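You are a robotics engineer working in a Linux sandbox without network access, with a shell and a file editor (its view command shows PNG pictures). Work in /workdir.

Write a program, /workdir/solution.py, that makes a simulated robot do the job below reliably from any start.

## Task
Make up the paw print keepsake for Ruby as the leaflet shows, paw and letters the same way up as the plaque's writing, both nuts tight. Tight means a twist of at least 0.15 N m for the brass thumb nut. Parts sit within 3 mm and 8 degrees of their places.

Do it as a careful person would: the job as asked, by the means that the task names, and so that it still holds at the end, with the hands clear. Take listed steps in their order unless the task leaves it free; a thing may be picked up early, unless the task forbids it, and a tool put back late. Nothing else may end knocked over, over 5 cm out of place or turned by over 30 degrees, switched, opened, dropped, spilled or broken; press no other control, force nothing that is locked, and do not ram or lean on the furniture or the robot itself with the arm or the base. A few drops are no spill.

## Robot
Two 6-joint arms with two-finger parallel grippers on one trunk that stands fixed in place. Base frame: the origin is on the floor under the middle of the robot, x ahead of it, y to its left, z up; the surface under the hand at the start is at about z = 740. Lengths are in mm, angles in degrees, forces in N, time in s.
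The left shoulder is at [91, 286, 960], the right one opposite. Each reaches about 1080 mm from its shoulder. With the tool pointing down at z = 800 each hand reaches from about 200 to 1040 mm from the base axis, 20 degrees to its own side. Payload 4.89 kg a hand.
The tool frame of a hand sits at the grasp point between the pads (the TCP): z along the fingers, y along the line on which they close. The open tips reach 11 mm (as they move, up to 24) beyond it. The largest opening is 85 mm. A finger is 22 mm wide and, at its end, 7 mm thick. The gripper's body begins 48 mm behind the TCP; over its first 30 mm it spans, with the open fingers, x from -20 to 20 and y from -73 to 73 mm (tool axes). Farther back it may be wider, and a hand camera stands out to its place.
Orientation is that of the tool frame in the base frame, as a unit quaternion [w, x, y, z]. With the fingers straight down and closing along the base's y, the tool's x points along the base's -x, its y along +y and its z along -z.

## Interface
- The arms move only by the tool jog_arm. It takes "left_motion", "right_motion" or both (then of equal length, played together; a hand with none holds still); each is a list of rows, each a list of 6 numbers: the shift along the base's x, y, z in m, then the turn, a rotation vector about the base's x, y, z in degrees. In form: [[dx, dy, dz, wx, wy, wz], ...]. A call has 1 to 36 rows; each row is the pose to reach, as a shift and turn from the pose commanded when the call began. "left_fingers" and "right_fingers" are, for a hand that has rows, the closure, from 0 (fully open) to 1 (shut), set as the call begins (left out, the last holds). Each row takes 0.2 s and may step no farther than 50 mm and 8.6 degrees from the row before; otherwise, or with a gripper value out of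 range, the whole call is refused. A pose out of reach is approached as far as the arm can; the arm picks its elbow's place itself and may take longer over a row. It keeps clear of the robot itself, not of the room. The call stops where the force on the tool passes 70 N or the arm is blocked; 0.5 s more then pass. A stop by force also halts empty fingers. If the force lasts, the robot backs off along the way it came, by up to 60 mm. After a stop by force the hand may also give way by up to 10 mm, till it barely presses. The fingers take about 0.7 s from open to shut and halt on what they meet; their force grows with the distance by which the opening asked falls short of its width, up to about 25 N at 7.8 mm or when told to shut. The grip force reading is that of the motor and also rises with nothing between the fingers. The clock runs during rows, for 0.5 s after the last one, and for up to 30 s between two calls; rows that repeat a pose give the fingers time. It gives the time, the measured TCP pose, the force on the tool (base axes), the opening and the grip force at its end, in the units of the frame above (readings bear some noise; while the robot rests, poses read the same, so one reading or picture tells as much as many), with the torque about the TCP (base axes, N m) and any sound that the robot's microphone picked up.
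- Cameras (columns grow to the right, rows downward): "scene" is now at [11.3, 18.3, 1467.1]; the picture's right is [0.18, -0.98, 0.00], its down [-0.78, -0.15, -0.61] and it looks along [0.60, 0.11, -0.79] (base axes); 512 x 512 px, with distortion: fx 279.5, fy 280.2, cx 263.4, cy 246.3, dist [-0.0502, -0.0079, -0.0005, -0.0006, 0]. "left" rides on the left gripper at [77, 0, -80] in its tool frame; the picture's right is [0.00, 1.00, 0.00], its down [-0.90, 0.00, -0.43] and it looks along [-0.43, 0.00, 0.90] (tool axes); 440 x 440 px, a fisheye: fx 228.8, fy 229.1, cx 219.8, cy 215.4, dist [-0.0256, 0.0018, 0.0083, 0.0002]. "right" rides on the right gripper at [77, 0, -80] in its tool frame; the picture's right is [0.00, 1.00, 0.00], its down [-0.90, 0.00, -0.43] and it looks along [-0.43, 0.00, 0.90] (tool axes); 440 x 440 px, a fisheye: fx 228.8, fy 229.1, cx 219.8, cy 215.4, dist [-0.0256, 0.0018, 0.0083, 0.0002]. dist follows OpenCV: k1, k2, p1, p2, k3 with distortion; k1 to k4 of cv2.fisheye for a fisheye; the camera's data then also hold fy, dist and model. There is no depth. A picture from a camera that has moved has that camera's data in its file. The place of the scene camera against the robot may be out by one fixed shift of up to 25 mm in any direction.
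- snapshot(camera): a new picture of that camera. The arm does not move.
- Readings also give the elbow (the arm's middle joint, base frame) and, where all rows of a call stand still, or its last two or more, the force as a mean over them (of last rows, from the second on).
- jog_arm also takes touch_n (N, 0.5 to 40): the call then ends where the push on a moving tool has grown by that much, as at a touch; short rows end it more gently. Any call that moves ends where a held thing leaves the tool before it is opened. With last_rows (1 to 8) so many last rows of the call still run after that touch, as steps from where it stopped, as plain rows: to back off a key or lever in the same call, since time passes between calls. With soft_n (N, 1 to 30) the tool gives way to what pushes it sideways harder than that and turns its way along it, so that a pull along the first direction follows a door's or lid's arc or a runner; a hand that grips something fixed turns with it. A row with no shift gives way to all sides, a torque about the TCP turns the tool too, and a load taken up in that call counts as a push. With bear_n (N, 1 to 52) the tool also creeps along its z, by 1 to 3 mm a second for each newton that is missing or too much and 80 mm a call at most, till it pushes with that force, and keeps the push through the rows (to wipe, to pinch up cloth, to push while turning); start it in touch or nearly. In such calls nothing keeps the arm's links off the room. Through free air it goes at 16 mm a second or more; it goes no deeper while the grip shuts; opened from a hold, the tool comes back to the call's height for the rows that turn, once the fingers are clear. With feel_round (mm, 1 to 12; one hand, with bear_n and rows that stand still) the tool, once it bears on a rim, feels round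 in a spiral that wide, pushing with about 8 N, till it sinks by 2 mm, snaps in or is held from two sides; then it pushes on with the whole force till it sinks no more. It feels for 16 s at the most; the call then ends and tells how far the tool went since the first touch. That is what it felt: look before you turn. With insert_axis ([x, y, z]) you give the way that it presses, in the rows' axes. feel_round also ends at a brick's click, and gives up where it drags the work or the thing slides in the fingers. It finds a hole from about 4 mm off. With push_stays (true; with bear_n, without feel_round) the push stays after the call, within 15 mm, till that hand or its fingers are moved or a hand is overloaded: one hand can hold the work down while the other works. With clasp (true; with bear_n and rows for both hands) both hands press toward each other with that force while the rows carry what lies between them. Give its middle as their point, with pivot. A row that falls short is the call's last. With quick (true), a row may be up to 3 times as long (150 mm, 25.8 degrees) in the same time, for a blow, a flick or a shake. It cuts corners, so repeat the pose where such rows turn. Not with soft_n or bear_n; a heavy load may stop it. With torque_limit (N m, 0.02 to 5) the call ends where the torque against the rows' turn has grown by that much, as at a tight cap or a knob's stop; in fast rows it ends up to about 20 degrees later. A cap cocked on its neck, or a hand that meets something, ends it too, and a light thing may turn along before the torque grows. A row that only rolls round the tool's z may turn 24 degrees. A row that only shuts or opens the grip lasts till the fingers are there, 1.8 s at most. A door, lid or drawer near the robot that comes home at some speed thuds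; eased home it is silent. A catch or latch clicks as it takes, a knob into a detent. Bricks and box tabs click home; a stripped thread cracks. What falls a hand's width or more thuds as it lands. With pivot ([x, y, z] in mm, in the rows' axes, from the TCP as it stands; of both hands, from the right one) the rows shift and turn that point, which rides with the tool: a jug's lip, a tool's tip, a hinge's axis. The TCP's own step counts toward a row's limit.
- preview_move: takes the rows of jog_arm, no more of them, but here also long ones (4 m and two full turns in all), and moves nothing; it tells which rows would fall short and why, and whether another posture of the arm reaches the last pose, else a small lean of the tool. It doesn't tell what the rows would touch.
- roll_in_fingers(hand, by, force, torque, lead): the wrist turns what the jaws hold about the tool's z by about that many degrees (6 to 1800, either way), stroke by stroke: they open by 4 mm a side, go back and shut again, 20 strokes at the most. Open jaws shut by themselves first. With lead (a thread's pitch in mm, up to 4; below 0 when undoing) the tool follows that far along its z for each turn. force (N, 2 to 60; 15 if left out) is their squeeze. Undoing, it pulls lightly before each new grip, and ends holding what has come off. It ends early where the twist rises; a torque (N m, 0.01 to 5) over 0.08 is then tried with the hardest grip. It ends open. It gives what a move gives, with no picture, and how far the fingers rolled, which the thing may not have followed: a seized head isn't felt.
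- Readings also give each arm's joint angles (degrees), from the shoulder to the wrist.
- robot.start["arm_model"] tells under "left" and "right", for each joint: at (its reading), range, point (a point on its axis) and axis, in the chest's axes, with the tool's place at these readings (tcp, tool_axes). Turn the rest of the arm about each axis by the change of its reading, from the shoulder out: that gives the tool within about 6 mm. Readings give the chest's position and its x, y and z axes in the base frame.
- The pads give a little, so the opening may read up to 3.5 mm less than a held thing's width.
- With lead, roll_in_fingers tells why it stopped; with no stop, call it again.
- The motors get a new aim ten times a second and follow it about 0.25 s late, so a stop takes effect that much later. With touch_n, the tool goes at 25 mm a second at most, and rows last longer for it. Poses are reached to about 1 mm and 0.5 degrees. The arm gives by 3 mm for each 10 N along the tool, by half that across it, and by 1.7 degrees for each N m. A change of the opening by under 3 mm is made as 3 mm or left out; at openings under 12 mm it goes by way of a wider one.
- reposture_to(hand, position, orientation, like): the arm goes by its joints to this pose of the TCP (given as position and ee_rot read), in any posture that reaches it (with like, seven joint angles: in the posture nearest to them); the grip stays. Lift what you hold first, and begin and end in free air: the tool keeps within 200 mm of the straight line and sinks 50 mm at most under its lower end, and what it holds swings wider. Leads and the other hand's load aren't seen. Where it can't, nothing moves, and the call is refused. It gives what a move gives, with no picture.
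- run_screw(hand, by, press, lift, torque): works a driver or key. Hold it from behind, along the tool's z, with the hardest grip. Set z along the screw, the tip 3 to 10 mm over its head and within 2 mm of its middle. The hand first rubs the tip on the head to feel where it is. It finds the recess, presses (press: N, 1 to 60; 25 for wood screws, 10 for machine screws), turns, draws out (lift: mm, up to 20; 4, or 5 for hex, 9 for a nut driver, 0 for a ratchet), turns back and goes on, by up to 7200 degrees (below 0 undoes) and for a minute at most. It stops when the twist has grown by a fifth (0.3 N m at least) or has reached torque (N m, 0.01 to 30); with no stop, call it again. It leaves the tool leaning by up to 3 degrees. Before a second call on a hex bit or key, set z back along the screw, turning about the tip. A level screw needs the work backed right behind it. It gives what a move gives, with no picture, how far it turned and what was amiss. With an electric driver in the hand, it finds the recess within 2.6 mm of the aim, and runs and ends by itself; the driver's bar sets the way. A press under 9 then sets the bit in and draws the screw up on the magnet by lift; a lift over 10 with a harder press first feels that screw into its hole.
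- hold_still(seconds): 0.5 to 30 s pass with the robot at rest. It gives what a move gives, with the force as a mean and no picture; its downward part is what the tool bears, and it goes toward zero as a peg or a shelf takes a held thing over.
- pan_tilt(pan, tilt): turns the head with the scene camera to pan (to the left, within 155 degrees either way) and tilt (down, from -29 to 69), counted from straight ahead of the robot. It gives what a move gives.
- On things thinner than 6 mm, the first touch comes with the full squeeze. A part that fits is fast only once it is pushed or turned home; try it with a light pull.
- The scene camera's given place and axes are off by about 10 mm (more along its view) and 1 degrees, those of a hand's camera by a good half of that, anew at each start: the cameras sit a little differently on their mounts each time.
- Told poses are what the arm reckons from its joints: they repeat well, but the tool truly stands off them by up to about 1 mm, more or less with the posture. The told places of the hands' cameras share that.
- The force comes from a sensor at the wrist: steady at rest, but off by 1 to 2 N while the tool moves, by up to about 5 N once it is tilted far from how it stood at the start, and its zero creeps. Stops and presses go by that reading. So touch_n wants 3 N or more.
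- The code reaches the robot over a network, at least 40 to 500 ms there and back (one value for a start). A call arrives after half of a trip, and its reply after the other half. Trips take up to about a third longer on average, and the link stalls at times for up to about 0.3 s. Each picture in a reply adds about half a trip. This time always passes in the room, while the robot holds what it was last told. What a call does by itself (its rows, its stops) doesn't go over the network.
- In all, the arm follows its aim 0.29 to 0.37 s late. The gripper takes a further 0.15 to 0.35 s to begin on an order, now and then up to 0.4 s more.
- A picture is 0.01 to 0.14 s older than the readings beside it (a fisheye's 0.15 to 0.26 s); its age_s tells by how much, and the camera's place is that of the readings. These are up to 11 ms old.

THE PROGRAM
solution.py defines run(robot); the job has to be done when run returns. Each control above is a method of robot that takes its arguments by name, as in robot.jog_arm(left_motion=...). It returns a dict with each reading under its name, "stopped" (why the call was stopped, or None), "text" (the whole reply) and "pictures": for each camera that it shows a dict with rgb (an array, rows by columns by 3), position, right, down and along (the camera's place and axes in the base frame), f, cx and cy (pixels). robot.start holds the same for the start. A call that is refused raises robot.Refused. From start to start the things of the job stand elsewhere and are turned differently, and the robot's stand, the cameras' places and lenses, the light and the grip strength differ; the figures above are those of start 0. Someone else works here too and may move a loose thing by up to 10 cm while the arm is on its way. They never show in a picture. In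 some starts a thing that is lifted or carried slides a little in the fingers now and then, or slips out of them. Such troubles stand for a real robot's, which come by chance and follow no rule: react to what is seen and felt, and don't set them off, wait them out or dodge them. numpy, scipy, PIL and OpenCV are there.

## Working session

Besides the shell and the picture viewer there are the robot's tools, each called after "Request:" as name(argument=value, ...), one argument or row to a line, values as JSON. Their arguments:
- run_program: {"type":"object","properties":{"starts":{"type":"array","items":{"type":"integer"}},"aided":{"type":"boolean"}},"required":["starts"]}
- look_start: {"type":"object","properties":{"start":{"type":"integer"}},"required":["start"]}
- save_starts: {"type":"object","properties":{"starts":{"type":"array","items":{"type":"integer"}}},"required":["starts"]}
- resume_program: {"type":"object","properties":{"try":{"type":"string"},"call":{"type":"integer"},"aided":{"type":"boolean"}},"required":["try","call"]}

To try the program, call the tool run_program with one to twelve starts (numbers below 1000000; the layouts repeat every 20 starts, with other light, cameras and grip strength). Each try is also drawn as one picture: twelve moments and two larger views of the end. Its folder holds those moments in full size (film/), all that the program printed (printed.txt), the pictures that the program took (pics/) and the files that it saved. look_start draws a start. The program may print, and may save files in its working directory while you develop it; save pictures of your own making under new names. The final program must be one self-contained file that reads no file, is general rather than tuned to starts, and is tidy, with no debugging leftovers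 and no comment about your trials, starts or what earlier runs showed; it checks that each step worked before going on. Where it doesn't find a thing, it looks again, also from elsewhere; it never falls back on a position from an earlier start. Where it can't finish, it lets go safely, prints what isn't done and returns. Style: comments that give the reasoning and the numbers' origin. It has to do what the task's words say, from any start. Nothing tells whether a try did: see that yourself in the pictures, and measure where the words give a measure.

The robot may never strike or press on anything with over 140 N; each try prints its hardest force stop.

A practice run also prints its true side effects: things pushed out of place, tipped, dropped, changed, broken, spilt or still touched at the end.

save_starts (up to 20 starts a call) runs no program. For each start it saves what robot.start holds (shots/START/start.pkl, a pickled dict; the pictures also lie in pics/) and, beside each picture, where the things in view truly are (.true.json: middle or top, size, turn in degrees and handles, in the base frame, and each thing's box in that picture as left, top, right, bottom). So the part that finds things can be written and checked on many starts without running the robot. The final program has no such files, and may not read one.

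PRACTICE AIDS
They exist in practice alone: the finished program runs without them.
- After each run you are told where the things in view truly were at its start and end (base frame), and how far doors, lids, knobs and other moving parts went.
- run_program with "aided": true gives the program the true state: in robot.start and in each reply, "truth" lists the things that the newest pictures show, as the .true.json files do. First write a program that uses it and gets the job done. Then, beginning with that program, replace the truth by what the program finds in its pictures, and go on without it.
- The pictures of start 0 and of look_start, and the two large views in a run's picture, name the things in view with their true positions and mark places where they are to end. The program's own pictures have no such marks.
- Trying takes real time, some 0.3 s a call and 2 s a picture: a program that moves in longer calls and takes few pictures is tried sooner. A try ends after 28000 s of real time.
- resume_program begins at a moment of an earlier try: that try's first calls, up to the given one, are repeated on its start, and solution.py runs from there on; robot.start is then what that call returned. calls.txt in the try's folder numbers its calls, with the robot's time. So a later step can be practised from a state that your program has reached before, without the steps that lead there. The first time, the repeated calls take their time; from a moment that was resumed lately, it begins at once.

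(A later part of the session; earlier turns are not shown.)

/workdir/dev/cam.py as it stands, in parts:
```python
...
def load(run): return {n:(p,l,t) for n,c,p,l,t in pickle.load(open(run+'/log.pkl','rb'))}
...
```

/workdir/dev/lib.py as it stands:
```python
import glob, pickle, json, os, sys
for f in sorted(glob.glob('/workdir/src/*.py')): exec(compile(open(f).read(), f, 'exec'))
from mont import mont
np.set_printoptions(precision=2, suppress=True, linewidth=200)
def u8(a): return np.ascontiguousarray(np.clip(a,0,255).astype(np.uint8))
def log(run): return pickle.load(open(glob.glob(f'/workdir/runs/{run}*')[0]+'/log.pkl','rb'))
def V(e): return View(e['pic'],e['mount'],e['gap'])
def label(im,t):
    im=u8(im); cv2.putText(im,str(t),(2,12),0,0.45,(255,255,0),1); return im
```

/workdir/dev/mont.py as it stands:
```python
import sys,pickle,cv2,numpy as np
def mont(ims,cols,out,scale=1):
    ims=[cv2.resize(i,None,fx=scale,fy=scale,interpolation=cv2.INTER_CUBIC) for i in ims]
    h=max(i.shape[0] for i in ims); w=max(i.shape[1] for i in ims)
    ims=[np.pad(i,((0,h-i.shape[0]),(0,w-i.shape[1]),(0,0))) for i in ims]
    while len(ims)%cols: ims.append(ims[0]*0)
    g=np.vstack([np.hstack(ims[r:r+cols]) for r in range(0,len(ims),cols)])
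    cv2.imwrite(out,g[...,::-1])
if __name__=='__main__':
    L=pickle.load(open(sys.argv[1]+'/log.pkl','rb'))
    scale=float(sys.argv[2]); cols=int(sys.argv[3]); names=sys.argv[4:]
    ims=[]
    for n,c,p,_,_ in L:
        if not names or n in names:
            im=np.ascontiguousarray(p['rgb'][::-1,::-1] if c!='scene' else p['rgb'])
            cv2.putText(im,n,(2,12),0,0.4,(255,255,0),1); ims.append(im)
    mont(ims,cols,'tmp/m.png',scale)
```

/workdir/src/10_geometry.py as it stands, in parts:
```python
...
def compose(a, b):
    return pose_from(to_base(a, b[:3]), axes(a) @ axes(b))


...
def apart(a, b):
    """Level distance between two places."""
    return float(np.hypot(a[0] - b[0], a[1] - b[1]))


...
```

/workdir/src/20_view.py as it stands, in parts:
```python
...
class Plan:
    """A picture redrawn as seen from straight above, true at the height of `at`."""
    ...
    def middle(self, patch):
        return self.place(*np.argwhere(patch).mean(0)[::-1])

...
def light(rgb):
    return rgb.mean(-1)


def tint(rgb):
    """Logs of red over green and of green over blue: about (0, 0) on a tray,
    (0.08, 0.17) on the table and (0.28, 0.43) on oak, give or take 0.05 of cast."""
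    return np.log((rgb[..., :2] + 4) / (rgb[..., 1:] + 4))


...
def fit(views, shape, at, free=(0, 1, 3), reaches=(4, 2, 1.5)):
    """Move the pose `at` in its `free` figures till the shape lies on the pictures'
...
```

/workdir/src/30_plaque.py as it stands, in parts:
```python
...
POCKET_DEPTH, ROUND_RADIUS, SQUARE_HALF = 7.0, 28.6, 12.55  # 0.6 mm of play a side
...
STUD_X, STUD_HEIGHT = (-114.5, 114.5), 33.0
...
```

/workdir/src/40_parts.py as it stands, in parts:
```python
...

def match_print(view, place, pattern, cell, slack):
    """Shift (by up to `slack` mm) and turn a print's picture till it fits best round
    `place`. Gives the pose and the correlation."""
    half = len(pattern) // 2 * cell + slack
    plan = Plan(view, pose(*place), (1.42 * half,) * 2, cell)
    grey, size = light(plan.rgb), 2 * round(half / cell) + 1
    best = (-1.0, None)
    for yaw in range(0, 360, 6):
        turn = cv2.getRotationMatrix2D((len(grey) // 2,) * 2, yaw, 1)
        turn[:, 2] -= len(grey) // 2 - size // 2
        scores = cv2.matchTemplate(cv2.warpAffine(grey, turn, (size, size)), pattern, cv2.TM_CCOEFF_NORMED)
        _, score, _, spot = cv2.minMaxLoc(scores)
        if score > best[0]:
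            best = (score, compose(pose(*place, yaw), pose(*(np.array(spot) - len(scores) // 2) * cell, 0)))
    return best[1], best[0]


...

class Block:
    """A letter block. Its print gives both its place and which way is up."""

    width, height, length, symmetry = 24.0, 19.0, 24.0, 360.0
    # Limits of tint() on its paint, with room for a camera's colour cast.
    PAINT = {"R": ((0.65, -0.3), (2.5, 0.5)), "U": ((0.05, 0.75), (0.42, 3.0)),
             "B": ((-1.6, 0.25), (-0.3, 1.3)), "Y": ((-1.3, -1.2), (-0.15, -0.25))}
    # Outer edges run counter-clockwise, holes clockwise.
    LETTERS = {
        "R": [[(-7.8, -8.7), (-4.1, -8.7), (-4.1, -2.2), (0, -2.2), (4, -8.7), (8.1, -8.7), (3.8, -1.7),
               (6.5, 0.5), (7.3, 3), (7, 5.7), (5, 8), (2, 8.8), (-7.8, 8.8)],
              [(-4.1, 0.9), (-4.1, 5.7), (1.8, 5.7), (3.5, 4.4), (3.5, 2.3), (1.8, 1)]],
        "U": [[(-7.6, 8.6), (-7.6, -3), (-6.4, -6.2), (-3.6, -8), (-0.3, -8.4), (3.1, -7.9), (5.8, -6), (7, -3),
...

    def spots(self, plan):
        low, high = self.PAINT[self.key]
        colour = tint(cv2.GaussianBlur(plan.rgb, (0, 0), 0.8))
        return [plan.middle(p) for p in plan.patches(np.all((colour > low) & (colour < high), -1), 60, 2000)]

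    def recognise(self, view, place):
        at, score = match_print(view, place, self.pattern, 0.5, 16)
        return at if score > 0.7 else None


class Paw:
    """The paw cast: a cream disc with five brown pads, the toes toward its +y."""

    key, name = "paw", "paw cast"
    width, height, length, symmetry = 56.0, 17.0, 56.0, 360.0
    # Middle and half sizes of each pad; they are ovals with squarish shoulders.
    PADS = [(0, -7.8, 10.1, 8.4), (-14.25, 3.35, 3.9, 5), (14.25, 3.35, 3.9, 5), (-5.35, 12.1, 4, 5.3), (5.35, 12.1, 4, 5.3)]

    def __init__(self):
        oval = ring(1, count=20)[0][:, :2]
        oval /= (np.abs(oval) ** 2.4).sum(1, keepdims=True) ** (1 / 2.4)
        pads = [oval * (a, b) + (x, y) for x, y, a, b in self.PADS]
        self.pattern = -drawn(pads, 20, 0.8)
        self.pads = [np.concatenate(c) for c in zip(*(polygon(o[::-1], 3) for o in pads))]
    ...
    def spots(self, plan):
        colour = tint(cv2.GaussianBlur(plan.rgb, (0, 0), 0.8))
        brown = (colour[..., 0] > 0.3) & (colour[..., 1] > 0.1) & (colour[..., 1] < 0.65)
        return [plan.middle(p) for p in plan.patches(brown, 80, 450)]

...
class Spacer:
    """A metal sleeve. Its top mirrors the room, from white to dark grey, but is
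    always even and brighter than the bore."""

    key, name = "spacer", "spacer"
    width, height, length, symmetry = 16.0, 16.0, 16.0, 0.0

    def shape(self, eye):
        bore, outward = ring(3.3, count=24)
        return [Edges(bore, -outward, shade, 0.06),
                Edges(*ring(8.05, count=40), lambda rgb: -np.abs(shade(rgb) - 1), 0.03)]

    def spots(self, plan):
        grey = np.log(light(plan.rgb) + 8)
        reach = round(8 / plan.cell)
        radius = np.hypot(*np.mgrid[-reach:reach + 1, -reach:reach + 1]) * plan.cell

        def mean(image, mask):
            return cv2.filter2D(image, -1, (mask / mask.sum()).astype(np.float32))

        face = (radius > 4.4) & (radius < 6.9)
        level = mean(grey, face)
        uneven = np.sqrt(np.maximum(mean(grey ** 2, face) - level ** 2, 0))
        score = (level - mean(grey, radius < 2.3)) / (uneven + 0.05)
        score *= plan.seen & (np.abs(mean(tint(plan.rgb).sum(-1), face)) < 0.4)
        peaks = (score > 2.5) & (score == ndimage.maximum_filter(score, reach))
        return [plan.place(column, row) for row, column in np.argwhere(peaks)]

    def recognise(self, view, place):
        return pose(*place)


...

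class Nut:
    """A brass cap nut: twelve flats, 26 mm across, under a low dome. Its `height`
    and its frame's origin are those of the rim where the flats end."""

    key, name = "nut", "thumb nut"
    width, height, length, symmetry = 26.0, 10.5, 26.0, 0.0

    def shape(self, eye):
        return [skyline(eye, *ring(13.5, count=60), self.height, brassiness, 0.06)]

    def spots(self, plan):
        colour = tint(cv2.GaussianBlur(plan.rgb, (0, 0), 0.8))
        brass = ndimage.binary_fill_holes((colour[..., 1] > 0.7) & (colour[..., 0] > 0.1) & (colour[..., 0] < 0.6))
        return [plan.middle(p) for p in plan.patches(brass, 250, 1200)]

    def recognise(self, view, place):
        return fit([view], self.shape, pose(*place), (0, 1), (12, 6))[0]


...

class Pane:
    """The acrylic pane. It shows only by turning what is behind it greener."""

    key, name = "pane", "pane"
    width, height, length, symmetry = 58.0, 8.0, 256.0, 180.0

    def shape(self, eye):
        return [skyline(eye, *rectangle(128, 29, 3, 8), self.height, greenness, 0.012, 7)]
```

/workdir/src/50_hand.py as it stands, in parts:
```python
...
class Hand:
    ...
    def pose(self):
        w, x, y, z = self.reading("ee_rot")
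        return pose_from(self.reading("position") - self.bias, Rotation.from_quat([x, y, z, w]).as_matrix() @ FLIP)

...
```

```bash
cd /workdir; cat > dev/t16.py <<'E'
from lib import *
for side in ('left','right'):
    A=np.concatenate([np.load(d+f'/{side}.npy') for d in sorted(glob.glob('runs/014*'))])
    for m,name in ((0,'fixed dir'),(1,'up-down')):
        B=A[m::2]; print(side,name,'xy err per iteration'); print(np.hypot(B[...,0],B[...,1]).T); print('yaw',np.abs(B[...,3]).max(0),'lean',np.abs(B[...,4:]).max((0,2)),'z',np.abs(B[...,2]).max(0))
ims=[]
for d in sorted(glob.glob('runs/014*')):
    ims+=[label(e['pic']['rgb'][::-1,::-1],e['name']) for e in pickle.load(open(d+'/log.pkl','rb'))]
mont(ims,3,'tmp/m.png',0.85)
E
python3 dev/t16.py
```

```text
left fixed dir xy err per iteration
[[0.51 0.33 0.29 0.32 0.39 0.34 0.55 0.23 0.32 0.32 0.58 0.16]
 [0.68 0.49 0.25 0.37 0.35 0.44 0.55 0.11 0.41 0.08 0.27 0.09]
 [0.73 0.33 0.6  0.36 0.13 0.71 0.48 0.33 0.71 0.37 0.05 0.16]
 [0.34 0.15 0.89 0.64 0.22 0.3  0.33 0.08 0.08 0.27 0.29 0.26]
 [0.34 0.18 0.69 0.5  0.3  0.23 0.02 0.19 0.31 0.11 0.25 0.1 ]
 [0.26 0.24 0.55 0.32 0.44 0.25 0.08 0.23 0.25 0.17 0.11 0.25]]
yaw [0.29 0.19 0.34 0.27 0.31 0.31] lean [0.32 0.24 0.24 0.16 0.24 0.24] z [0.37 0.47 0.53 0.43 0.47 0.47]
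left up-down xy err per iteration
[[0.21 0.24 1.11 0.61 0.44 0.45 0.19 0.28 0.33 0.14 0.08 0.13]
 [0.21 0.93 0.75 0.53 0.61 1.04 0.35 0.22 0.25 0.14 0.23 0.26]
 [0.21 0.32 0.65 0.73 0.53 0.22 0.35 0.22 0.81 0.14 0.33 0.79]
 [0.21 0.28 0.5  0.41 0.65 0.22 0.35 1.02 0.54 0.94 0.33 0.49]
 [0.91 0.27 0.21 0.41 0.45 0.17 1.16 0.39 0.76 0.98 0.78 0.54]
 [1.16 0.45 0.27 0.41 0.31 0.32 0.94 0.53 0.86 0.78 0.68 0.47]]
yaw [0.27 0.38 0.31 0.4  0.41 0.41] lean [0.24 0.24 0.24 0.32 0.32 0.32] z [0.57 0.53 0.49 0.52 0.52 0.33]
right fixed dir xy err per iteration
[[0.41 0.29 0.79 0.32 0.5  0.46 0.27 0.48 0.2  0.08 0.49 0.67]
 [0.48 0.62 0.75 0.1  0.31 0.58 0.73 0.37 0.29 0.45 0.59 0.75]
 [0.27 0.65 0.26 0.16 0.51 0.36 0.69 0.22 0.39 0.25 0.46 0.05]
 [0.56 0.28 0.22 0.18 0.31 0.03 0.02 0.39 0.13 0.11 0.22 0.45]
 [0.72 0.12 0.23 0.25 0.16 0.39 0.31 0.33 0.21 0.46 0.1  0.12]
 [0.92 0.43 0.5  0.2  0.13 0.39 0.01 0.54 0.39 0.74 0.3  0.04]]
yaw [0.27 0.18 0.27 0.15 0.44 0.44] lean [0.24 0.24 0.32 0.24 0.24 0.24] z [0.45 0.43 0.31 0.55 0.53 0.57]
right up-down xy err per iteration
[[0.2  0.56 0.34 0.18 0.66 0.39 0.28 0.27 0.74 0.82 0.71 0.19]
 [0.18 0.83 0.34 0.15 0.6  0.36 0.42 0.3  0.71 0.53 0.86 0.18]
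 [0.91 0.34 0.84 0.25 0.47 0.56 0.9  0.17 0.63 0.14 0.4  0.18]
 [0.42 0.77 0.98 0.72 0.52 0.18 0.72 0.64 0.85 0.14 0.39 0.13]
 [0.79 0.11 0.44 0.31 0.78 0.18 0.59 0.56 0.63 0.23 0.37 0.08]
 [1.01 0.3  0.5  0.67 0.87 0.26 0.31 0.34 0.78 0.14 0.51 0.1 ]]
yaw [0.25 0.32 0.42 0.41 0.41 0.41] lean [0.24 0.24 0.24 0.24 0.24 0.24] z [0.43 0.43 0.47 0.41 0.43 0.65]
```

View /workdir/tmp/m.png

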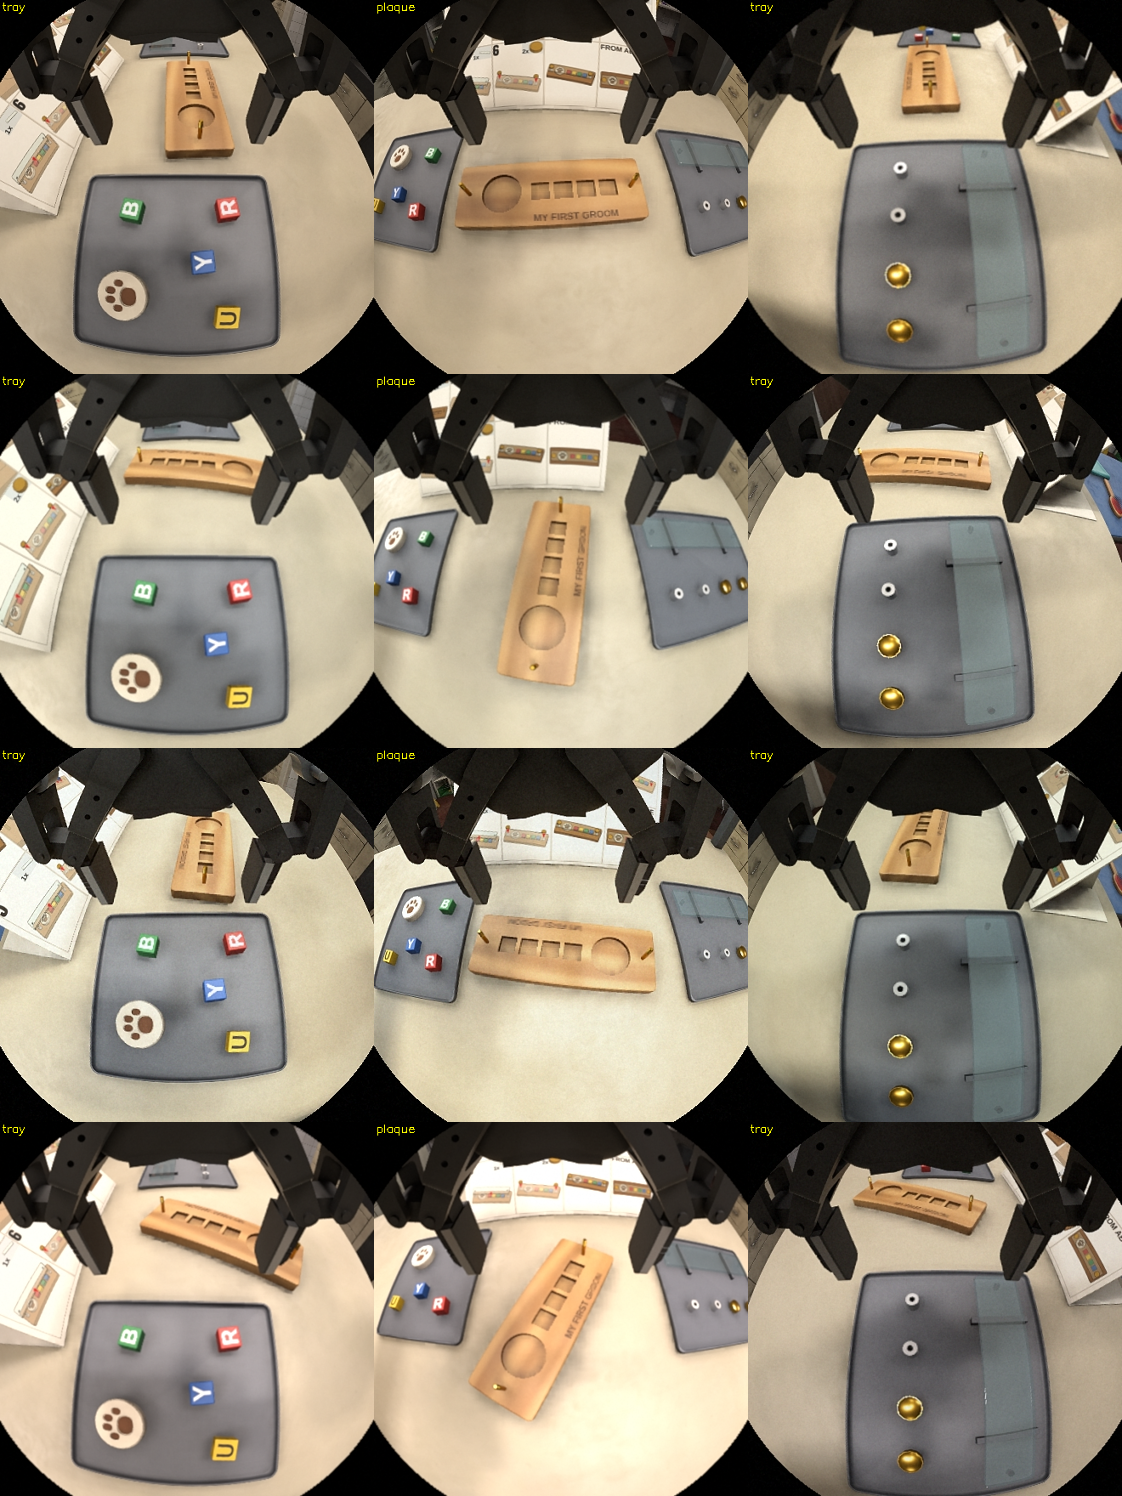

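```bash
cd /workdir; python3 - <<'E'
import numpy as np
np.set_printoptions(precision=2, suppress=True, linewidth=200)
for d,side in (('014_start1','left'),('014_start23','left'),('014_start23','right')):
    A=np.load(f'runs/{d}/{side}.npy')
    for k in (1,3,5): print(d,side,k); print(A[k])
E
sed -n 1,30p runs/014_start1/calls.txt | cut -c1-200; cat runs/014_start1/pics/$(ls runs/014_start1/pics | grep left.json | tail -1)
```

```text
014_start1 left 1
[[ 0.06  0.2   0.42  0.02  0.16 -0.  ]
 [-0.04  0.2   0.42  0.02  0.16 -0.  ]
 [ 0.06  0.2   0.42  0.02  0.16 -0.  ]
 [-0.04  0.2   0.02  0.02  0.16 -0.  ]
 [ 0.16 -0.9  -0.08  0.02  0.16 -0.  ]
 [-0.74 -0.9   0.02  0.02  0.16 -0.  ]]
014_start1 left 3
[[ 0.17  0.17  0.22  0.09 -0.    0.  ]
 [-0.93 -0.03  0.32  0.09 -0.    0.  ]
 [ 0.27  0.17  0.32  0.09 -0.    0.  ]
 [ 0.27  0.07  0.52  0.09 -0.    0.  ]
 [-0.23 -0.13  0.52 -0.4  -0.    0.  ]
 [-0.43 -0.13  0.32 -0.4  -0.    0.  ]]
014_start1 left 5
[[-0.92  0.63  0.32 -0.21 -0.    0.  ]
 [ 0.48 -0.57  0.12  0.27 -0.    0.  ]
 [ 0.18  0.63 -0.28 -0.21 -0.    0.  ]
 [-0.42 -0.27 -0.28  0.27 -0.    0.  ]
 [-0.12 -0.17 -0.28 -0.29 -0.    0.  ]
 [-0.02 -0.27 -0.08 -0.21 -0.    0.  ]]
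014_start23 left 1
[[ 0.08  0.6   0.11  0.18  0.08  0.24]
 [ 0.18 -0.5   0.41  0.18  0.08  0.24]
 [-0.21  0.7  -0.49 -0.31  0.08  0.08]
 [ 0.1  -0.4   0.01  0.18  0.08  0.08]
 [ 0.09 -0.4   0.31 -0.39  0.08  0.08]
 [-0.11 -0.4   0.11 -0.39  0.08  0.08]]
014_start23 left 3
[[-0.4   0.18  0.31 -0.07  0.08  0.08]
 [ 0.6   0.08  0.21 -0.07  0.08  0.08]
 [-0.5   0.18  0.21 -0.07  0.08  0.08]
 [ 0.5  -0.42  0.41 -0.07  0.08  0.08]
 [-0.4  -0.22  0.21  0.41  0.08  0.08]
 [-0.3   0.08  0.11  0.41  0.08  0.08]]
014_start23 left 5
[[ 0.17 -0.41 -0.19 -0.05 -0.    0.  ]
 [-0.33  0.99  0.41 -0.05 -0.    0.  ]
 [-0.03 -0.21  0.31 -0.05 -0.    0.  ]
 [-0.03 -0.21  0.41 -0.05 -0.    0.  ]
 [-0.13 -0.11  0.41 -0.05 -0.    0.  ]
 [-0.23 -0.21  0.01 -0.05 -0.    0.  ]]
014_start23 right 1
[[-0.15 -0.11 -0.05 -0.07  0.08  0.08]
 [-0.15 -0.01 -0.05 -0.07  0.08  0.08]
 [-0.25 -0.01 -0.05 -0.07  0.08  0.08]
 [ 0.65  0.29  0.25  0.34  0.08  0.08]
 [-0.25  0.19  0.35 -0.07  0.08  0.08]
 [-0.55  0.39  0.45 -0.07  0.08  0.08]]
014_start23 right 3
[[ 0.2   0.63  0.05 -0.07 -0.    0.  ]
 [ 0.2  -0.57  0.25 -0.07 -0.    0.  ]
 [-0.2   0.43  0.25 -0.07 -0.    0.  ]
 [-0.3   0.43  0.35 -0.07 -0.    0.  ]
 [-0.1  -0.77  0.05  0.41 -0.    0.  ]
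 [-0.4  -0.77  0.25  0.41 -0.    0.  ]]
014_start23 right 5
[[-0.07  0.38 -0.25  0.19  0.16  0.16]
 [-0.11  0.34 -0.25 -0.29  0.08  0.24]
 [-0.01 -0.56  0.45  0.27  0.08  0.24]
 [-0.11  0.14  0.05 -0.21  0.08  0.24]
 [-0.11  0.14  0.25 -0.21  0.08  0.24]
 [-0.11  0.24  0.65 -0.21  0.08  0.24]]
1 0.1 s snapshot
2 0.1 s snapshot
3 3.0 s jog_arm
4 6.1 s jog_arm
5 7.2 s pan_tilt
6 7.2 s snapshot
7 11.9 s jog_arm
8 11.9 s snapshot
9 16.0 s jog_arm
10 16.1 s snapshot
11 20.0 s jog_arm
12 21.9 s jog_arm
13 23.8 s jog_arm
14 25.6 s jog_arm
15 27.5 s jog_arm
16 29.4 s jog_arm
17 31.1 s jog_arm
18 32.7 s jog_arm
19 34.6 s jog_arm
20 36.1 s jog_arm
21 37.6 s jog_arm
22 39.1 s jog_arm
23 40.5 s jog_arm
24 42.2 s jog_arm
25 43.9 s jog_arm
26 45.8 s jog_arm
27 47.6 s jog_arm
28 49.5 s jog_arm
29 51.4 s jog_arm
30 53.3 s jog_arm
{"position": [715.4, 91.6, 1000.1], "right": [-0.0033, 1.0, 0.0029], "down": [0.9038, 0.0017, 0.428], "along": [0.428, 0.004, -0.9038], "f": 228.8, "cx": 219.8, "cy": 215.4, "fy": 229.1, "dist": [-0.0256, 0.0018, 0.0083, 0.0002], "model": "fisheye", "age_s": 0.21}
```

```bash
cd /workdir; df -h . | tail -1; python3 - <<'E'
import pickle
s=pickle.load(open('shots/3/start.pkl','rb'))
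for side in ('left','right'):
    m=s['arm_model'][side]
    js=m['joints'] if 'joints' in m else m
    print(side,[(j['at'],j['range']) for j in js] if isinstance(js,list) else js)
E
for r in 007 008 009 010 011 012; do echo == $r; cut -c1-420 runs/${r}_start1/printed.txt | tail -6; done; cat dev/e6.py dev/e10.py
```

```text
/dev/vda        252G  1.8G   80G   3% /
left {'at': [-3.95, 8.93, 0.0, 100.84, 109.76, 89.99, -3.96], 'range': [[-170.0, 170.0], [-95.0, 112.0], [0.0, 0.0], [2.0, 164.0], [-66.0, 273.0], [-170.0, 170.0], [-175.0, 175.0]], 'point': [[60.0, 420.0, 0.0], [69.5, 282.3, 0.0], [69.5, 282.3, 0.0], [126.3, 417.6, 419.9], [494.3, 442.9, 287.3], [503.0, 316.2, 287.3], [602.8, 323.1, 187.3]], 'axis': [[0.0, 0.0, -1.0], [-0.0688, 0.9976, 0.0], [0.0, 0.0, 0.0], [-0.0688, 0.9976, 0.0], [0.0688, -0.9976, 0.0], [0.9976, 0.0688, 0.0], [-0.0001, 0.0002, 1.0]], 'slides': [False, False, False, False, False, False, False], 'tcp': [602.8, 323.1, 45.3], 'tool_axes': [[-1.0, 0.0002, -0.0001], [0.0002, 1.0, -0.0002], [0.0001, -0.0002, -1.0]]}
right {'at': [11.09, 3.98, 0.0, 104.03, 107.99, 89.89, 11.05], 'range': [[-170.0, 170.0], [-95.0, 112.0], [0.0, 0.0], [2.0, 164.0], [-66.0, 273.0], [-170.0, 170.0], [-175.0, 175.0]], 'point': [[60.0, -420.0, 0.0], [33.4, -284.6, 0.0], [33.4, -284.6, 0.0], [87.6, -407.5, 424.0], [453.4, -335.7, 302.8], [429.0, -211.1, 302.8], [527.1, -191.7, 202.7]], 'axis': [[0.0, 0.0, 1.0], [-0.1924, 0.9813, 0.0], [0.0, 0.0, 0.0], [-0.1924, 0.9813, 0.0], [0.1924, -0.9813, 0.0], [-0.9813, -0.1924, 0.0004], [-0.0008, 0.0018, -1.0]], 'slides': [False, False, False, False, False, False, False], 'tcp': [526.9, -191.4, 60.7], 'tool_axes': [[-1.0, -0.0008, 0.0008], [-0.0008, 1.0, 0.0018], [-0.0008, 0.0018, -1.0]]}
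== 007
roll t 604.6 right [593.17 176.27 810.42  67.57   0.32  -0.35] F [0.0, -0.3, 0.7] T [0.03, 0.0, 0.01] gap 39.5 0.2 stop: the twist at the wrist rose to the torque asked for ['fingers rolled: 19.0', 'strokes: 2']
{'stopped': 'the twist at the wrist rose to the torque asked for', 't': 604.6, 'chest position': [0.0, -0.1, 959.9], 'chest axes': [[1.0, 0.0, 0.0], [0.0, 1.0, 0.0], [0.0, 0.0, 1.0]], 'head pan, tilt': [4.4, 44.5], 'fingers rolled': 19.0, 'strokes': 2}
[{'name': 'brass thumb nut', 'centre': [593.0, 176.0, 791.0], 'size': [27.0, 27.0, 14.0], 'yaw': -99.0, 'tilt': 0, 'foot_top_z': [784.0, 798.0]}, {'name': 'brass thumb nut', 'centre': [806.0, -337.0, 751.0], 'size': [27.0, 27.0, 14.0], 'yaw': -88.0, 'tilt': 0, 'foot_top_z': [744.0, 758.0]}] [{'name': 'oak plaque', 'centre': [585.0, 62.0, 767.0], 'size': [270.0, 96.0, 53.0], 'yaw': -94.0, 'tilt': 0, 'foot_top_z': [740
roll t 617.5 right [592.72 176.64 810.55  62.77   0.29  -0.18] F [-0.2, 0.5, 0.2] T [-0.07, -0.03, 0.01] gap 39.5 0.0 stop: the twist at the wrist rose to the torque asked for ['fingers rolled: 1.0', 'strokes: 2']
{'stopped': 'the twist at the wrist rose to the torque asked for', 't': 617.5, 'chest position': [0.0, -0.1, 959.9], 'chest axes': [[1.0, 0.0, 0.0], [0.0, 1.0, 0.0], [0.0, 0.0, 1.0]], 'head pan, tilt': [4.4, 44.5], 'fingers rolled': 1.0, 'strokes': 2}
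[{'name': 'brass thumb nut', 'centre': [593.0, 176.0, 791.0], 'size': [27.0, 27.0, 14.0], 'yaw': -103.0, 'tilt': 0, 'foot_top_z': [784.0, 798.0]}, {'name': 'brass thumb nut', 'centre': [806.0, -337.0, 751.0], 'size': [27.0, 27.0, 14.0], 'yaw': -88.0, 'tilt': 0, 'foot_top_z': [744.0, 758.0]}] [{'name': 'oak plaque', 'centre': [573.0, 64.0, 767.0], 'size': [270.0, 96.0, 53.0], 'yaw': -100.0, 'tilt': 0, 'foot_top_z': [7
== 008
turn t 605.9 right [593.37 176.38 806.81  18.53   0.09  -0.13] F [0.2, -1.5, 10.0] T [-0.07, 0.06, 0.09] gap 26.3 21.6 stop: None []
     [([593.0, 176.0, 791.0], -111.0), ([590.0, 62.0, 767.0], -91.0)]
turn t 607.8 right [593.47 176.38 806.81  12.4   -0.01  -0.11] F [-0.2, -2.2, 12.3] T [-0.03, -0.05, 0.21] gap 26.3 21.6 stop: None []
     [([593.0, 176.0, 791.0], -117.0), ([590.0, 62.0, 767.0], -91.0)]
open t 610.0 right [593.47 176.38 806.81  12.4   -0.01  -0.11] F [-0.2, -0.1, 0.3] T [0.01, -0.03, 0.0] gap 42.3 0.1 stop: None []
     [([594.0, 169.0, 791.0], -117.0), ([591.0, 55.0, 767.0], -92.0)]
== 009
roll 1.0 t 778.5 left [ 593.3   177.1   812.2  -141.72   -0.4     0.26] F [0.3, -0.1, 0.6] T [-0.02, 0.04, 0.01] gap 41.2 0.0 stop: None ['fingers rolled: 180.0', 'strokes: 4']
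     [([595.0, 177.0, 791.0], -82.0), ([592.0, 63.0, 767.0], -91.0)]
roll 1.3 t 811.7 left [ 593.7   177.9   812.2  -140.63   -0.35    0.73] F [0.7, 0.5, 0.5] T [-0.09, 0.09, 0.01] gap 41.2 0.1 stop: None ['fingers rolled: 180.0', 'strokes: 4']
     [([594.0, 177.0, 791.0], -81.0), ([592.0, 63.0, 767.0], -91.0)]
     [([594.0, 177.0, 791.0], -81.0), ([592.0, 63.0, 767.0], -91.0)]
     [([594.0, 177.0, 791.0], -81.0), ([592.0, 63.0, 767.0], -91.0)]
== 010
[811.7  -91.46] [0.7, 0.8, -0.3] -0.01 26.3 [([593.0, 176.0, 791.0], -79.0), ([590.0, 62.0, 767.0], -92.0)]
[811.7  -89.84] [1.7, 0.1, 0.0] -0.03 26.3 [([593.0, 176.0, 791.0], -77.0), ([590.0, 62.0, 767.0], -91.0)]
[811.7  -86.92] [-0.8, 0.7, 0.7] -0.02 26.3 [([593.0, 176.0, 791.0], -74.0), ([590.0, 62.0, 767.0], -91.0)]
[811.6  -83.84] [1.1, 0.9, -0.1] 0.0 26.3 [([593.0, 176.0, 791.0], -71.0), ([590.0, 62.0, 767.0], -92.0)]
[811.6  -81.08] [2.1, 0.1, -0.1] 0.03 26.3 [([593.0, 176.0, 791.0], -68.0), ([590.0, 62.0, 767.0], -92.0)]
open t 678.5 left [591.7  176.4  812.   -81.08   0.34   0.14] F [0.5, 0.1, -0.2] T [-0.04, 0.07, 0.0] gap 42.3 0.0 stop: None []
== 011
[811.3  -13.89] [-1.6, -3.5, 0.1] -0.03 26.3 [([594.0, 177.0, 791.0], -61.0), ([591.0, 63.0, 767.0], -92.0)]
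[811.3  -11.02] [-1.7, -3.0, 0.3] -0.02 26.3 [([594.0, 177.0, 791.0], -58.0), ([591.0, 63.0, 767.0], -92.0)]
[811.2   -7.91] [-1.9, -2.9, 0.3] -0.01 26.3 [([594.0, 177.0, 791.0], -55.0), ([591.0, 63.0, 767.0], -92.0)]
[811.2   -5.04] [-0.9, -3.0, 0.3] -0.02 26.3 [([594.0, 177.0, 791.0], -52.0), ([591.0, 63.0, 767.0], -92.0)]
[811.2   -2.06] [-2.1, -3.2, 0.9] -0.02 26.3 [([594.0, 177.0, 791.0], -49.0), ([591.0, 63.0, 767.0], -92.0)]
open t 750.8 left [592.   178.3  810.9   -1.72   0.34   0.12] F [-0.5, 0.4, 0.6] T [-0.08, -0.08, 0.01] gap 42.3 0.1 stop: None []
== 012
[811.2    5.84] 0.0 -0.02 26.3 [([594.0, 177.0, 791.0], -41.0), ([590.0, 63.0, 767.0], -92.0)]
[811.3    9.98] 0.6 -0.01 26.3 [([594.0, 177.0, 791.0], -37.0), ([590.0, 63.0, 767.0], -92.0)]
[811.3   14.14] 0.2 0.0 26.3 [([594.0, 177.0, 791.0], -33.0), ([590.0, 63.0, 767.0], -92.0)]
[811.3   17.95] 0.6 0.01 26.3 [([594.0, 177.0, 791.0], -29.0), ([590.0, 63.0, 767.0], -92.0)]
[811.3   22.01] 0.6 -0.01 26.3 [([594.0, 177.0, 791.0], -25.0), ([590.0, 63.0, 767.0], -92.0)]
open t 763.9 left [592.7  177.2  811.5   22.01   0.36   0.05] F [0.4, 0.1, 0.4] T [-0.04, 0.05, 0.01] gap 42.3 0.1 stop: None []
def run(robot):
    R=Hand(robot,'right'); R.mount=np.array([-3.86,-0.57,13.57,-0.05,0.47,-0.32])
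    show(R,'start'); keep('n0',R,R.look())
    s=robot.snapshot(camera='right'); print(list(s.keys())); print(s['text'])
    R.go(raised(R.aim,-12),step=1.5,touch_n=4); show(R,'down'); keep('n1',R,R.look())
    for i in range(5):
        R.reply=robot.roll_in_fingers(hand='right',by=720,force=15,torque=0.2,lead=1.0); R.aim=R.pose
        show(R,'roll'); print({k:v for k,v in R.reply.items() if k not in('text','truth','pictures') and not k.startswith(('left','right'))})
        keep('n2',R,R.look()); r=robot.snapshot(camera='right'); print(things(r,'nut'),things(r,'oak'))
    R.go(raised(R.aim,60)); keep('n3',R,R.look())
def tr(robot):
    r=robot.snapshot(camera='left'); return [(t['centre'],t['yaw']) for t in things(r,'nut')[:1]+things(r,'oak')]
def turn(L,steps,**o):
    for d in steps:
        a=L.aim.copy()
        L.play([a-pose(0,0,0,d/2),a-pose(0,0,0,d)]+[a-pose(0,0,0,d)]*3,**o); print(L.pose[2:4],L.reading('force'),L.reading('torque')[2],L.gap,tr(L.robot))
def run(robot):
    R=Hand(robot,'right'); R.mount=np.array([-3.86,-0.57,13.57,-0.05,0.47,-0.32])
    L=Hand(robot,'left')
    R.go(raised(R.aim,60),step=15); R.go(pose(590,-15,870,90)); R.set_gap(0)
    R.go(pose(590,-15,815,90)); R.go(pose(590,-15,800,90),step=2,touch_n=4); show(R,'touch')
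    R.play([R.aim]*6,bear_n=15,push_stays=True); show(R,'bear'); print(tr(robot))
    L.go(pose(593,177,880,30)); L.set_gap(42); L.go(pose(593,177,825,30),step=15); L.settle(pose(593,177,811,30)); L.set_gap(0); show(L,'at'); print(tr(robot))
    print('pane pressed'); turn(L,[3]*14+[-3]*10)
    R.go(raised(R.aim,30),step=10); R.set_gap(70); R.go(pose(590,-15,790,90),step=15); R.go(pose(590,-15,765,90),step=2,touch_n=4); show(R,'touch')
    R.play([R.aim]*6,bear_n=15,push_stays=True)
    print('nut pressed'); turn(L,[4]*14,bear_n=6)
    L.set_gap(42); L.settle(pose(593,177,811,L.aim[3])); L.set_gap(0)
    print('free'); turn(L,[3]*6+[-3]*18)
    L.set_gap(42); show(L,'open')
    L.go(raised(L.aim,60),step=15)
```

```bash
cd /workdir; python3 - <<'E'
import re
p='src/40_parts.py'; s=open(p).read()
s=s.replace('''class Block:
    """A letter block. Its print gives both its place and which way is up."""

    width, height, length, symmetry = 24.0, 19.0, 24.0, 360.0
''','''class Part:
    """What all parts share. A kind of part gives its `shape` for fit() and its
    `guesses` in a plan; the figures below are those of a part that goes in a pocket."""

    symmetry = 360.0  # the turn after which it looks the same; 0 if it is round
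    entry, rest = 0.0, -POCKET_DEPTH  # its foot above the plaque: meeting its seat, and seated
    grip_x, grip_z = 0.0, 9.0  # the fingertips: behind its middle, and above its foot
    guides = (-12.0, 12.0)  # the places along its x that have to meet the seat
    cell, sure = 1.0, 0.6  # a plan's mm a pixel; the share of edges that a true fit passes

    @property
    def free(self):
        return (0, 1, 3) if self.symmetry else (0, 1)

    def sightings(self, view, around, half, floor):
        """Poses of such parts lying at the height `floor`, the surest first."""
        plan = Plan(view, pose(*around[:2], floor + self.height), (half, half), self.cell)
        fits = [fit([view], self.shape, at, self.free, (6, 3, 1.5)) for at in self.guesses(view, plan)]
        return [at for at, share in sorted(fits, key=lambda f: -f[1]) if share > self.sure]


class Block(Part):
    """A letter block. Its print gives both its place and which way is up."""

    width, height = 24.0, 19.0
''')
s=s.replace('''    def spots(self, plan):
        low, high = self.PAINT[self.key]
        colour = tint(cv2.GaussianBlur(plan.rgb, (0, 0), 0.8))
        return [plan.middle(p) for p in plan.patches(np.all((colour > low) & (colour < high), -1), 60, 2000)]

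    def recognise(self, view, place):
        at, score = match_print(view, place, self.pattern, 0.5, 16)
        return at if score > 0.7 else None


class Paw:''','''    def guesses(self, view, plan):
        low, high = self.PAINT[self.key]
        colour = tint(cv2.GaussianBlur(plan.rgb, (0, 0), 0.8))
        patches = plan.patches(np.all((colour > low) & (colour < high), -1), 60, 2000)
        return match_prints(view, [plan.middle(p) for p in patches], self.pattern, 0.5, 16)


class Paw(Part):''')
s=s.replace('''    width, height, length, symmetry = 56.0, 17.0, 56.0, 360.0
''','''    width, height, guides = 56.0, 17.0, (0.0,)
''')
s=s.replace('''    def spots(self, plan):
        colour = tint(cv2.GaussianBlur(plan.rgb, (0, 0), 0.8))
        brown = (colour[..., 0] > 0.3) & (colour[..., 1] > 0.1) & (colour[..., 1] < 0.65)
        return [plan.middle(p) for p in plan.patches(brown, 80, 450)]

    def recognise(self, view, place):
        at, score = match_print(view, place, self.pattern, 0.8, 13)
        return at if score > 0.7 else None


class Spacer:''','''    def guesses(self, view, plan):
        colour = tint(cv2.GaussianBlur(plan.rgb, (0, 0), 0.8))
        brown = (colour[..., 0] > 0.3) & (colour[..., 1] > 0.1) & (colour[..., 1] < 0.65)
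        return match_prints(view, [plan.middle(p) for p in plan.patches(brown, 80, 450)], self.pattern, 0.8, 13)


class Spacer(Part):''')
s=s.replace('''    width, height, length, symmetry = 16.0, 16.0, 16.0, 0.0
''','''    width, height, symmetry, guides = 16.0, 16.0, 0.0, (0.0,)
    entry, rest, grip_z = STUD_HEIGHT, 0.0, 4.0
''')
s=s.replace('''    def spots(self, plan):
        grey = np.log''','''    def guesses(self, view, plan):
        grey = np.log''')
s=s.replace('''        return [plan.place(column, row) for row, column in np.argwhere(peaks)]

    def recognise(self, view, place):
        return pose(*place)
''','''        return [pose(*plan.place(column, row)) for row, column in np.argwhere(peaks)]
''')
s=s.replace('class Nut:','class Nut(Part):').replace('''    width, height, length, symmetry = 26.0, 10.5, 26.0, 0.0
''','''    width, height, symmetry, guides = 26.0, 10.5, 0.0, (0.0,)
    entry, rest, grip_z = STUD_HEIGHT, STUD_HEIGHT - 3, 2.0  # its thread begins 3 mm in
    sure = 0.4
''')
s=s.replace('''    def spots(self, plan):
        colour = tint(cv2.GaussianBlur(plan.rgb, (0, 0), 0.8))
        brass =''','''    def guesses(self, view, plan):
        colour = tint(cv2.GaussianBlur(plan.rgb, (0, 0), 0.8))
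        brass =''')
s=s.replace('''        return [plan.middle(p) for p in plan.patches(brass, 250, 1200)]

    def recognise(self, view, place):
        return fit([view], self.shape, pose(*place), (0, 1), (12, 6))[0]
''','''        return [fit([view], self.shape, pose(*plan.middle(p)), self.free, (12,))[0]
                for p in plan.patches(brass, 250, 1200)]
''')
s=s.replace('class Pane:','class Pane(Part):').replace('''    width, height, length, symmetry = 58.0, 8.0, 256.0, 180.0
''','''    width, height, symmetry, guides = 58.0, 8.0, 180.0, STUD_X
    entry, rest = STUD_HEIGHT, Spacer.height
    grip_x, grip_z = 30.0, -1.0  # the camera then looks straight down on one hole
    cell, sure = 3.0, 0.4
''')
s+='''
    def guesses(self, view, plan):
        green = -tint(plan.rgb)[..., 0]

        def score(along, across):
            lengthwise = np.abs(along) < 127
            sides = [plan.mean(green, lengthwise & (np.abs(across - y) < 5)) for y in (-38, 38)]
            return plan.mean(green, lengthwise & (np.abs(across) < 27)) - np.maximum(*sides)

        at, step = plan.best(135, score)
        return [fit([view], self.shape, at, self.free, (14,))[0]] if step > 0.03 else []
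'''
s=s.replace('''def match_print(view, place, pattern, cell, slack):
    """Shift (by up to `slack` mm) and turn a print's picture till it fits best round
    `place`. Gives the pose and the correlation."""
    half = len(pattern) // 2 * cell + slack
    plan = Plan(view, pose(*place), (1.42 * half,) * 2, cell)
    grey, size = light(plan.rgb), 2 * round(half / cell) + 1
    best = (-1.0, None)
    for yaw in range(0, 360, 6):
        turn = cv2.getRotationMatrix2D((len(grey) // 2,) * 2, yaw, 1)
        turn[:, 2] -= len(grey) // 2 - size // 2
        scores = cv2.matchTemplate(cv2.warpAffine(grey, turn, (size, size)), pattern, cv2.TM_CCOEFF_NORMED)
        _, score, _, spot = cv2.minMaxLoc(scores)
        if score > best[0]:
            best = (score, compose(pose(*place, yaw), pose(*(np.array(spot) - len(scores) // 2) * cell, 0)))
    return best[1], best[0]
''','''def match_prints(view, places, pattern, cell, slack):
    """Shift (by up to `slack` mm) and turn a print's picture till it fits best round
    each of the places. Gives the poses where it correlates by 0.7 or more."""
    half = len(pattern) // 2 * cell + slack
    size, found = 2 * round(half / cell) + 1, []
    for place in places:
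        grey, best = light(Plan(view, pose(*place), (1.42 * half,) * 2, cell).rgb), (0.7, [])
        for yaw in range(0, 360, 6):
            turn = cv2.getRotationMatrix2D((len(grey) // 2,) * 2, yaw, 1)
            turn[:, 2] -= len(grey) // 2 - size // 2
            scores = cv2.matchTemplate(cv2.warpAffine(grey, turn, (size, size)), pattern, cv2.TM_CCOEFF_NORMED)
            _, score, _, spot = cv2.minMaxLoc(scores)
            if score > best[0]:
                best = (score, [compose(pose(*place, yaw), pose(*(np.array(spot) - len(scores) // 2) * cell, 0))])
        found += best[1]
    return found
''')
open(p,'w').write(s)
E
cat > dev/t17.py <<'E'
from lib import *
import time
parts=[Paw()]+[Block(c) for c in 'RUBY']+[Spacer(),Pane(),Nut()]
names={'paw':'paw','R':'red','U':'yellow','B':'green','Y':'blue','spacer':'spacer','pane':'pane','nut':'nut'}
for d in sorted(glob.glob('runs/014*')):
    for e in pickle.load(open(d+'/log.pkl','rb')):
        v=V(e); print(d,e['name'],e['side'])
        for p in parts:
            t0=time.time(); fl=754 if p.key=='pane' else 744
            p.sure=0
            S=p.sightings(v,v.eye,250,fl); out=[]
            T=[t for t in e['truth'] if names[p.key] in t['name']]
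            for a in S:
                q=fit([v],p.shape,a,p.free,(1.5,))[1]
                dd=min([apart(a,t['centre']) for t in T] or [999])
                out.append(f'{q:.2f}@{dd:.0f}')
            if out or T: print('   ',p.key,len(T),out,f'{time.time()-t0:.1f}s')
E
python3 dev/t17.py
```

```text
runs/014_start1 tray left
    paw 1 ['0.94@7'] 0.2s
    R 1 ['0.94@6'] 0.1s
    U 1 ['1.00@3'] 0.1s
    B 1 ['0.97@8'] 0.1s
    Y 1 ['1.00@5'] 0.1s
    spacer 2 ['0.58@467', '0.33@568'] 0.2s
    pane 1 ['0.07@489'] 0.8s
    nut 2 ['0.33@719'] 0.1s
runs/014_start1 plaque left
    paw 1 [] 0.2s
    R 1 ['0.98@14'] 0.1s
    U 1 [] 0.1s
    B 1 ['0.97@15'] 0.1s
    Y 1 [] 0.1s
    spacer 2 ['0.62@4', '0.52@488'] 0.2s
    pane 1 ['0.00@587'] 0.8s
    nut 2 [] 0.1s
runs/014_start1 tray right
    paw 1 [] 0.1s
    R 1 [] 0.1s
    U 1 [] 0.1s
    B 1 [] 0.1s
    Y 1 [] 0.1s
    spacer 2 ['0.88@5', '0.67@6', '0.27@145', '0.27@78'] 0.2s
    pane 1 [] 0.8s
    nut 2 ['0.77@7', '0.80@12'] 0.1s
runs/014_start23 tray left
    paw 1 ['1.00@4'] 0.1s
    R 1 ['0.83@3'] 0.1s
    U 1 ['1.00@2'] 0.1s
    B 1 ['1.00@4'] 0.1s
    Y 1 ['0.96@3'] 0.1s
    spacer 2 ['0.41@538', '0.38@528', '0.33@545', '0.30@517', '0.30@422'] 0.2s
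    pane 1 [] 0.7s
    nut 2 ['0.42@668'] 0.1s
runs/014_start23 plaque left
    paw 1 [] 0.1s
    R 1 ['0.75@7'] 0.1s
    U 1 [] 0.1s
    B 1 ['0.56@8'] 0.1s
    Y 1 [] 0.1s
    spacer 2 ['0.78@2', '0.67@1'] 0.1s
    pane 1 ['0.42@486'] 0.8s
    nut 2 [] 0.1s
runs/014_start23 tray right
    paw 1 [] 0.1s
    R 1 [] 0.1s
    U 1 [] 0.1s
    B 1 [] 0.1s
    Y 1 [] 0.1s
    spacer 2 ['1.00@5', '1.00@5', '0.34@82', '0.25@145'] 0.2s
    pane 1 ['0.79@13'] 0.8s
    nut 2 ['0.88@5', '0.62@6'] 0.1s
runs/014_start47 tray left
    paw 1 ['0.55@3'] 0.2s
    R 1 ['0.97@6'] 0.1s
    U 1 ['0.95@7'] 0.1s
    B 1 ['0.97@3'] 0.1s
    Y 1 ['0.98@6'] 0.1s
    spacer 2 ['0.36@563', '0.34@579', '0.31@572', '0.27@553'] 0.2s
    pane 1 ['0.12@548'] 0.8s
    nut 2 ['0.18@454'] 0.1s
runs/014_start47 plaque left
    paw 1 [] 0.1s
    R 1 ['0.97@4'] 0.1s
    U 1 [] 0.1s
    B 1 ['0.89@8'] 0.1s
    Y 1 ['0.98@7'] 0.1s
    spacer 2 ['0.70@10', '0.55@456'] 0.1s
    pane 1 ['0.22@515'] 0.8s
    nut 2 [] 0.1s
runs/014_start47 tray right
    paw 1 [] 0.1s
    R 1 [] 0.1s
    U 1 [] 0.1s
    B 1 [] 0.1s
    Y 1 [] 0.1s
    spacer 2 ['1.00@8', '1.00@9', '0.42@79', '0.38@140'] 0.2s
    pane 1 ['0.25@180'] 0.8s
    nut 2 ['0.82@9', '0.75@9'] 0.1s
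runs/014_start71 tray left
    paw 1 ['0.94@8'] 0.3s
    R 1 ['0.53@3'] 0.1s
    U 1 ['1.00@8'] 0.1s
    B 1 ['0.59@5'] 0.1s
    Y 1 ['0.91@5', '0.91@5'] 0.1s
    spacer 2 ['0.59@413', '0.52@428', '0.39@538', '0.39@526', '0.33@515', '0.31@545'] 0.2s
    pane 1 ['0.37@411'] 0.8s
    nut 2 ['0.35@667'] 0.1s
runs/014_start71 plaque left
    paw 1 [] 0.3s
    R 1 ['0.50@10'] 0.1s
    U 1 [] 0.1s
    B 1 [] 0.1s
    Y 1 ['0.63@11'] 0.1s
    spacer 2 ['0.52@10', '0.50@424'] 0.2s
    pane 1 ['0.10@400'] 0.8s
    nut 2 [] 0.1s
runs/014_start71 tray right
    paw 1 [] 0.1s
    R 1 [] 0.1s
    U 1 [] 0.1s
    B 1 [] 0.1s
    Y 1 [] 0.1s
    spacer 2 ['1.00@8', '0.88@6', '0.31@72', '0.23@139'] 0.2s
    pane 1 ['0.46@24'] 0.8s
    nut 2 ['0.95@13', '0.77@11'] 0.1s
```

```bash
cd /workdir; cat > dev/t18.py <<'E'
from lib import *
ims=[]
for d in sorted(glob.glob('runs/014*')):
    e=pickle.load(open(d+'/log.pkl','rb'))[-1]; v=V(e)
    plan=Plan(v,pose(*v.eye[:2],762),(200,200),1.5); t=tint(cv2.GaussianBlur(plan.rgb,(0,0),1))
    g1=-t[...,0]; g2=(t[...,1]-t[...,0])/2
    ims+=[u8(plan.rgb*plan.seen[...,None])]+[u8(np.dstack([128+800*g*plan.seen]*3)) for g in (g1,g2)]
mont(ims,6,'tmp/m.png',1)
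E
python3 dev/t18.py
```

```text
(no output)
```

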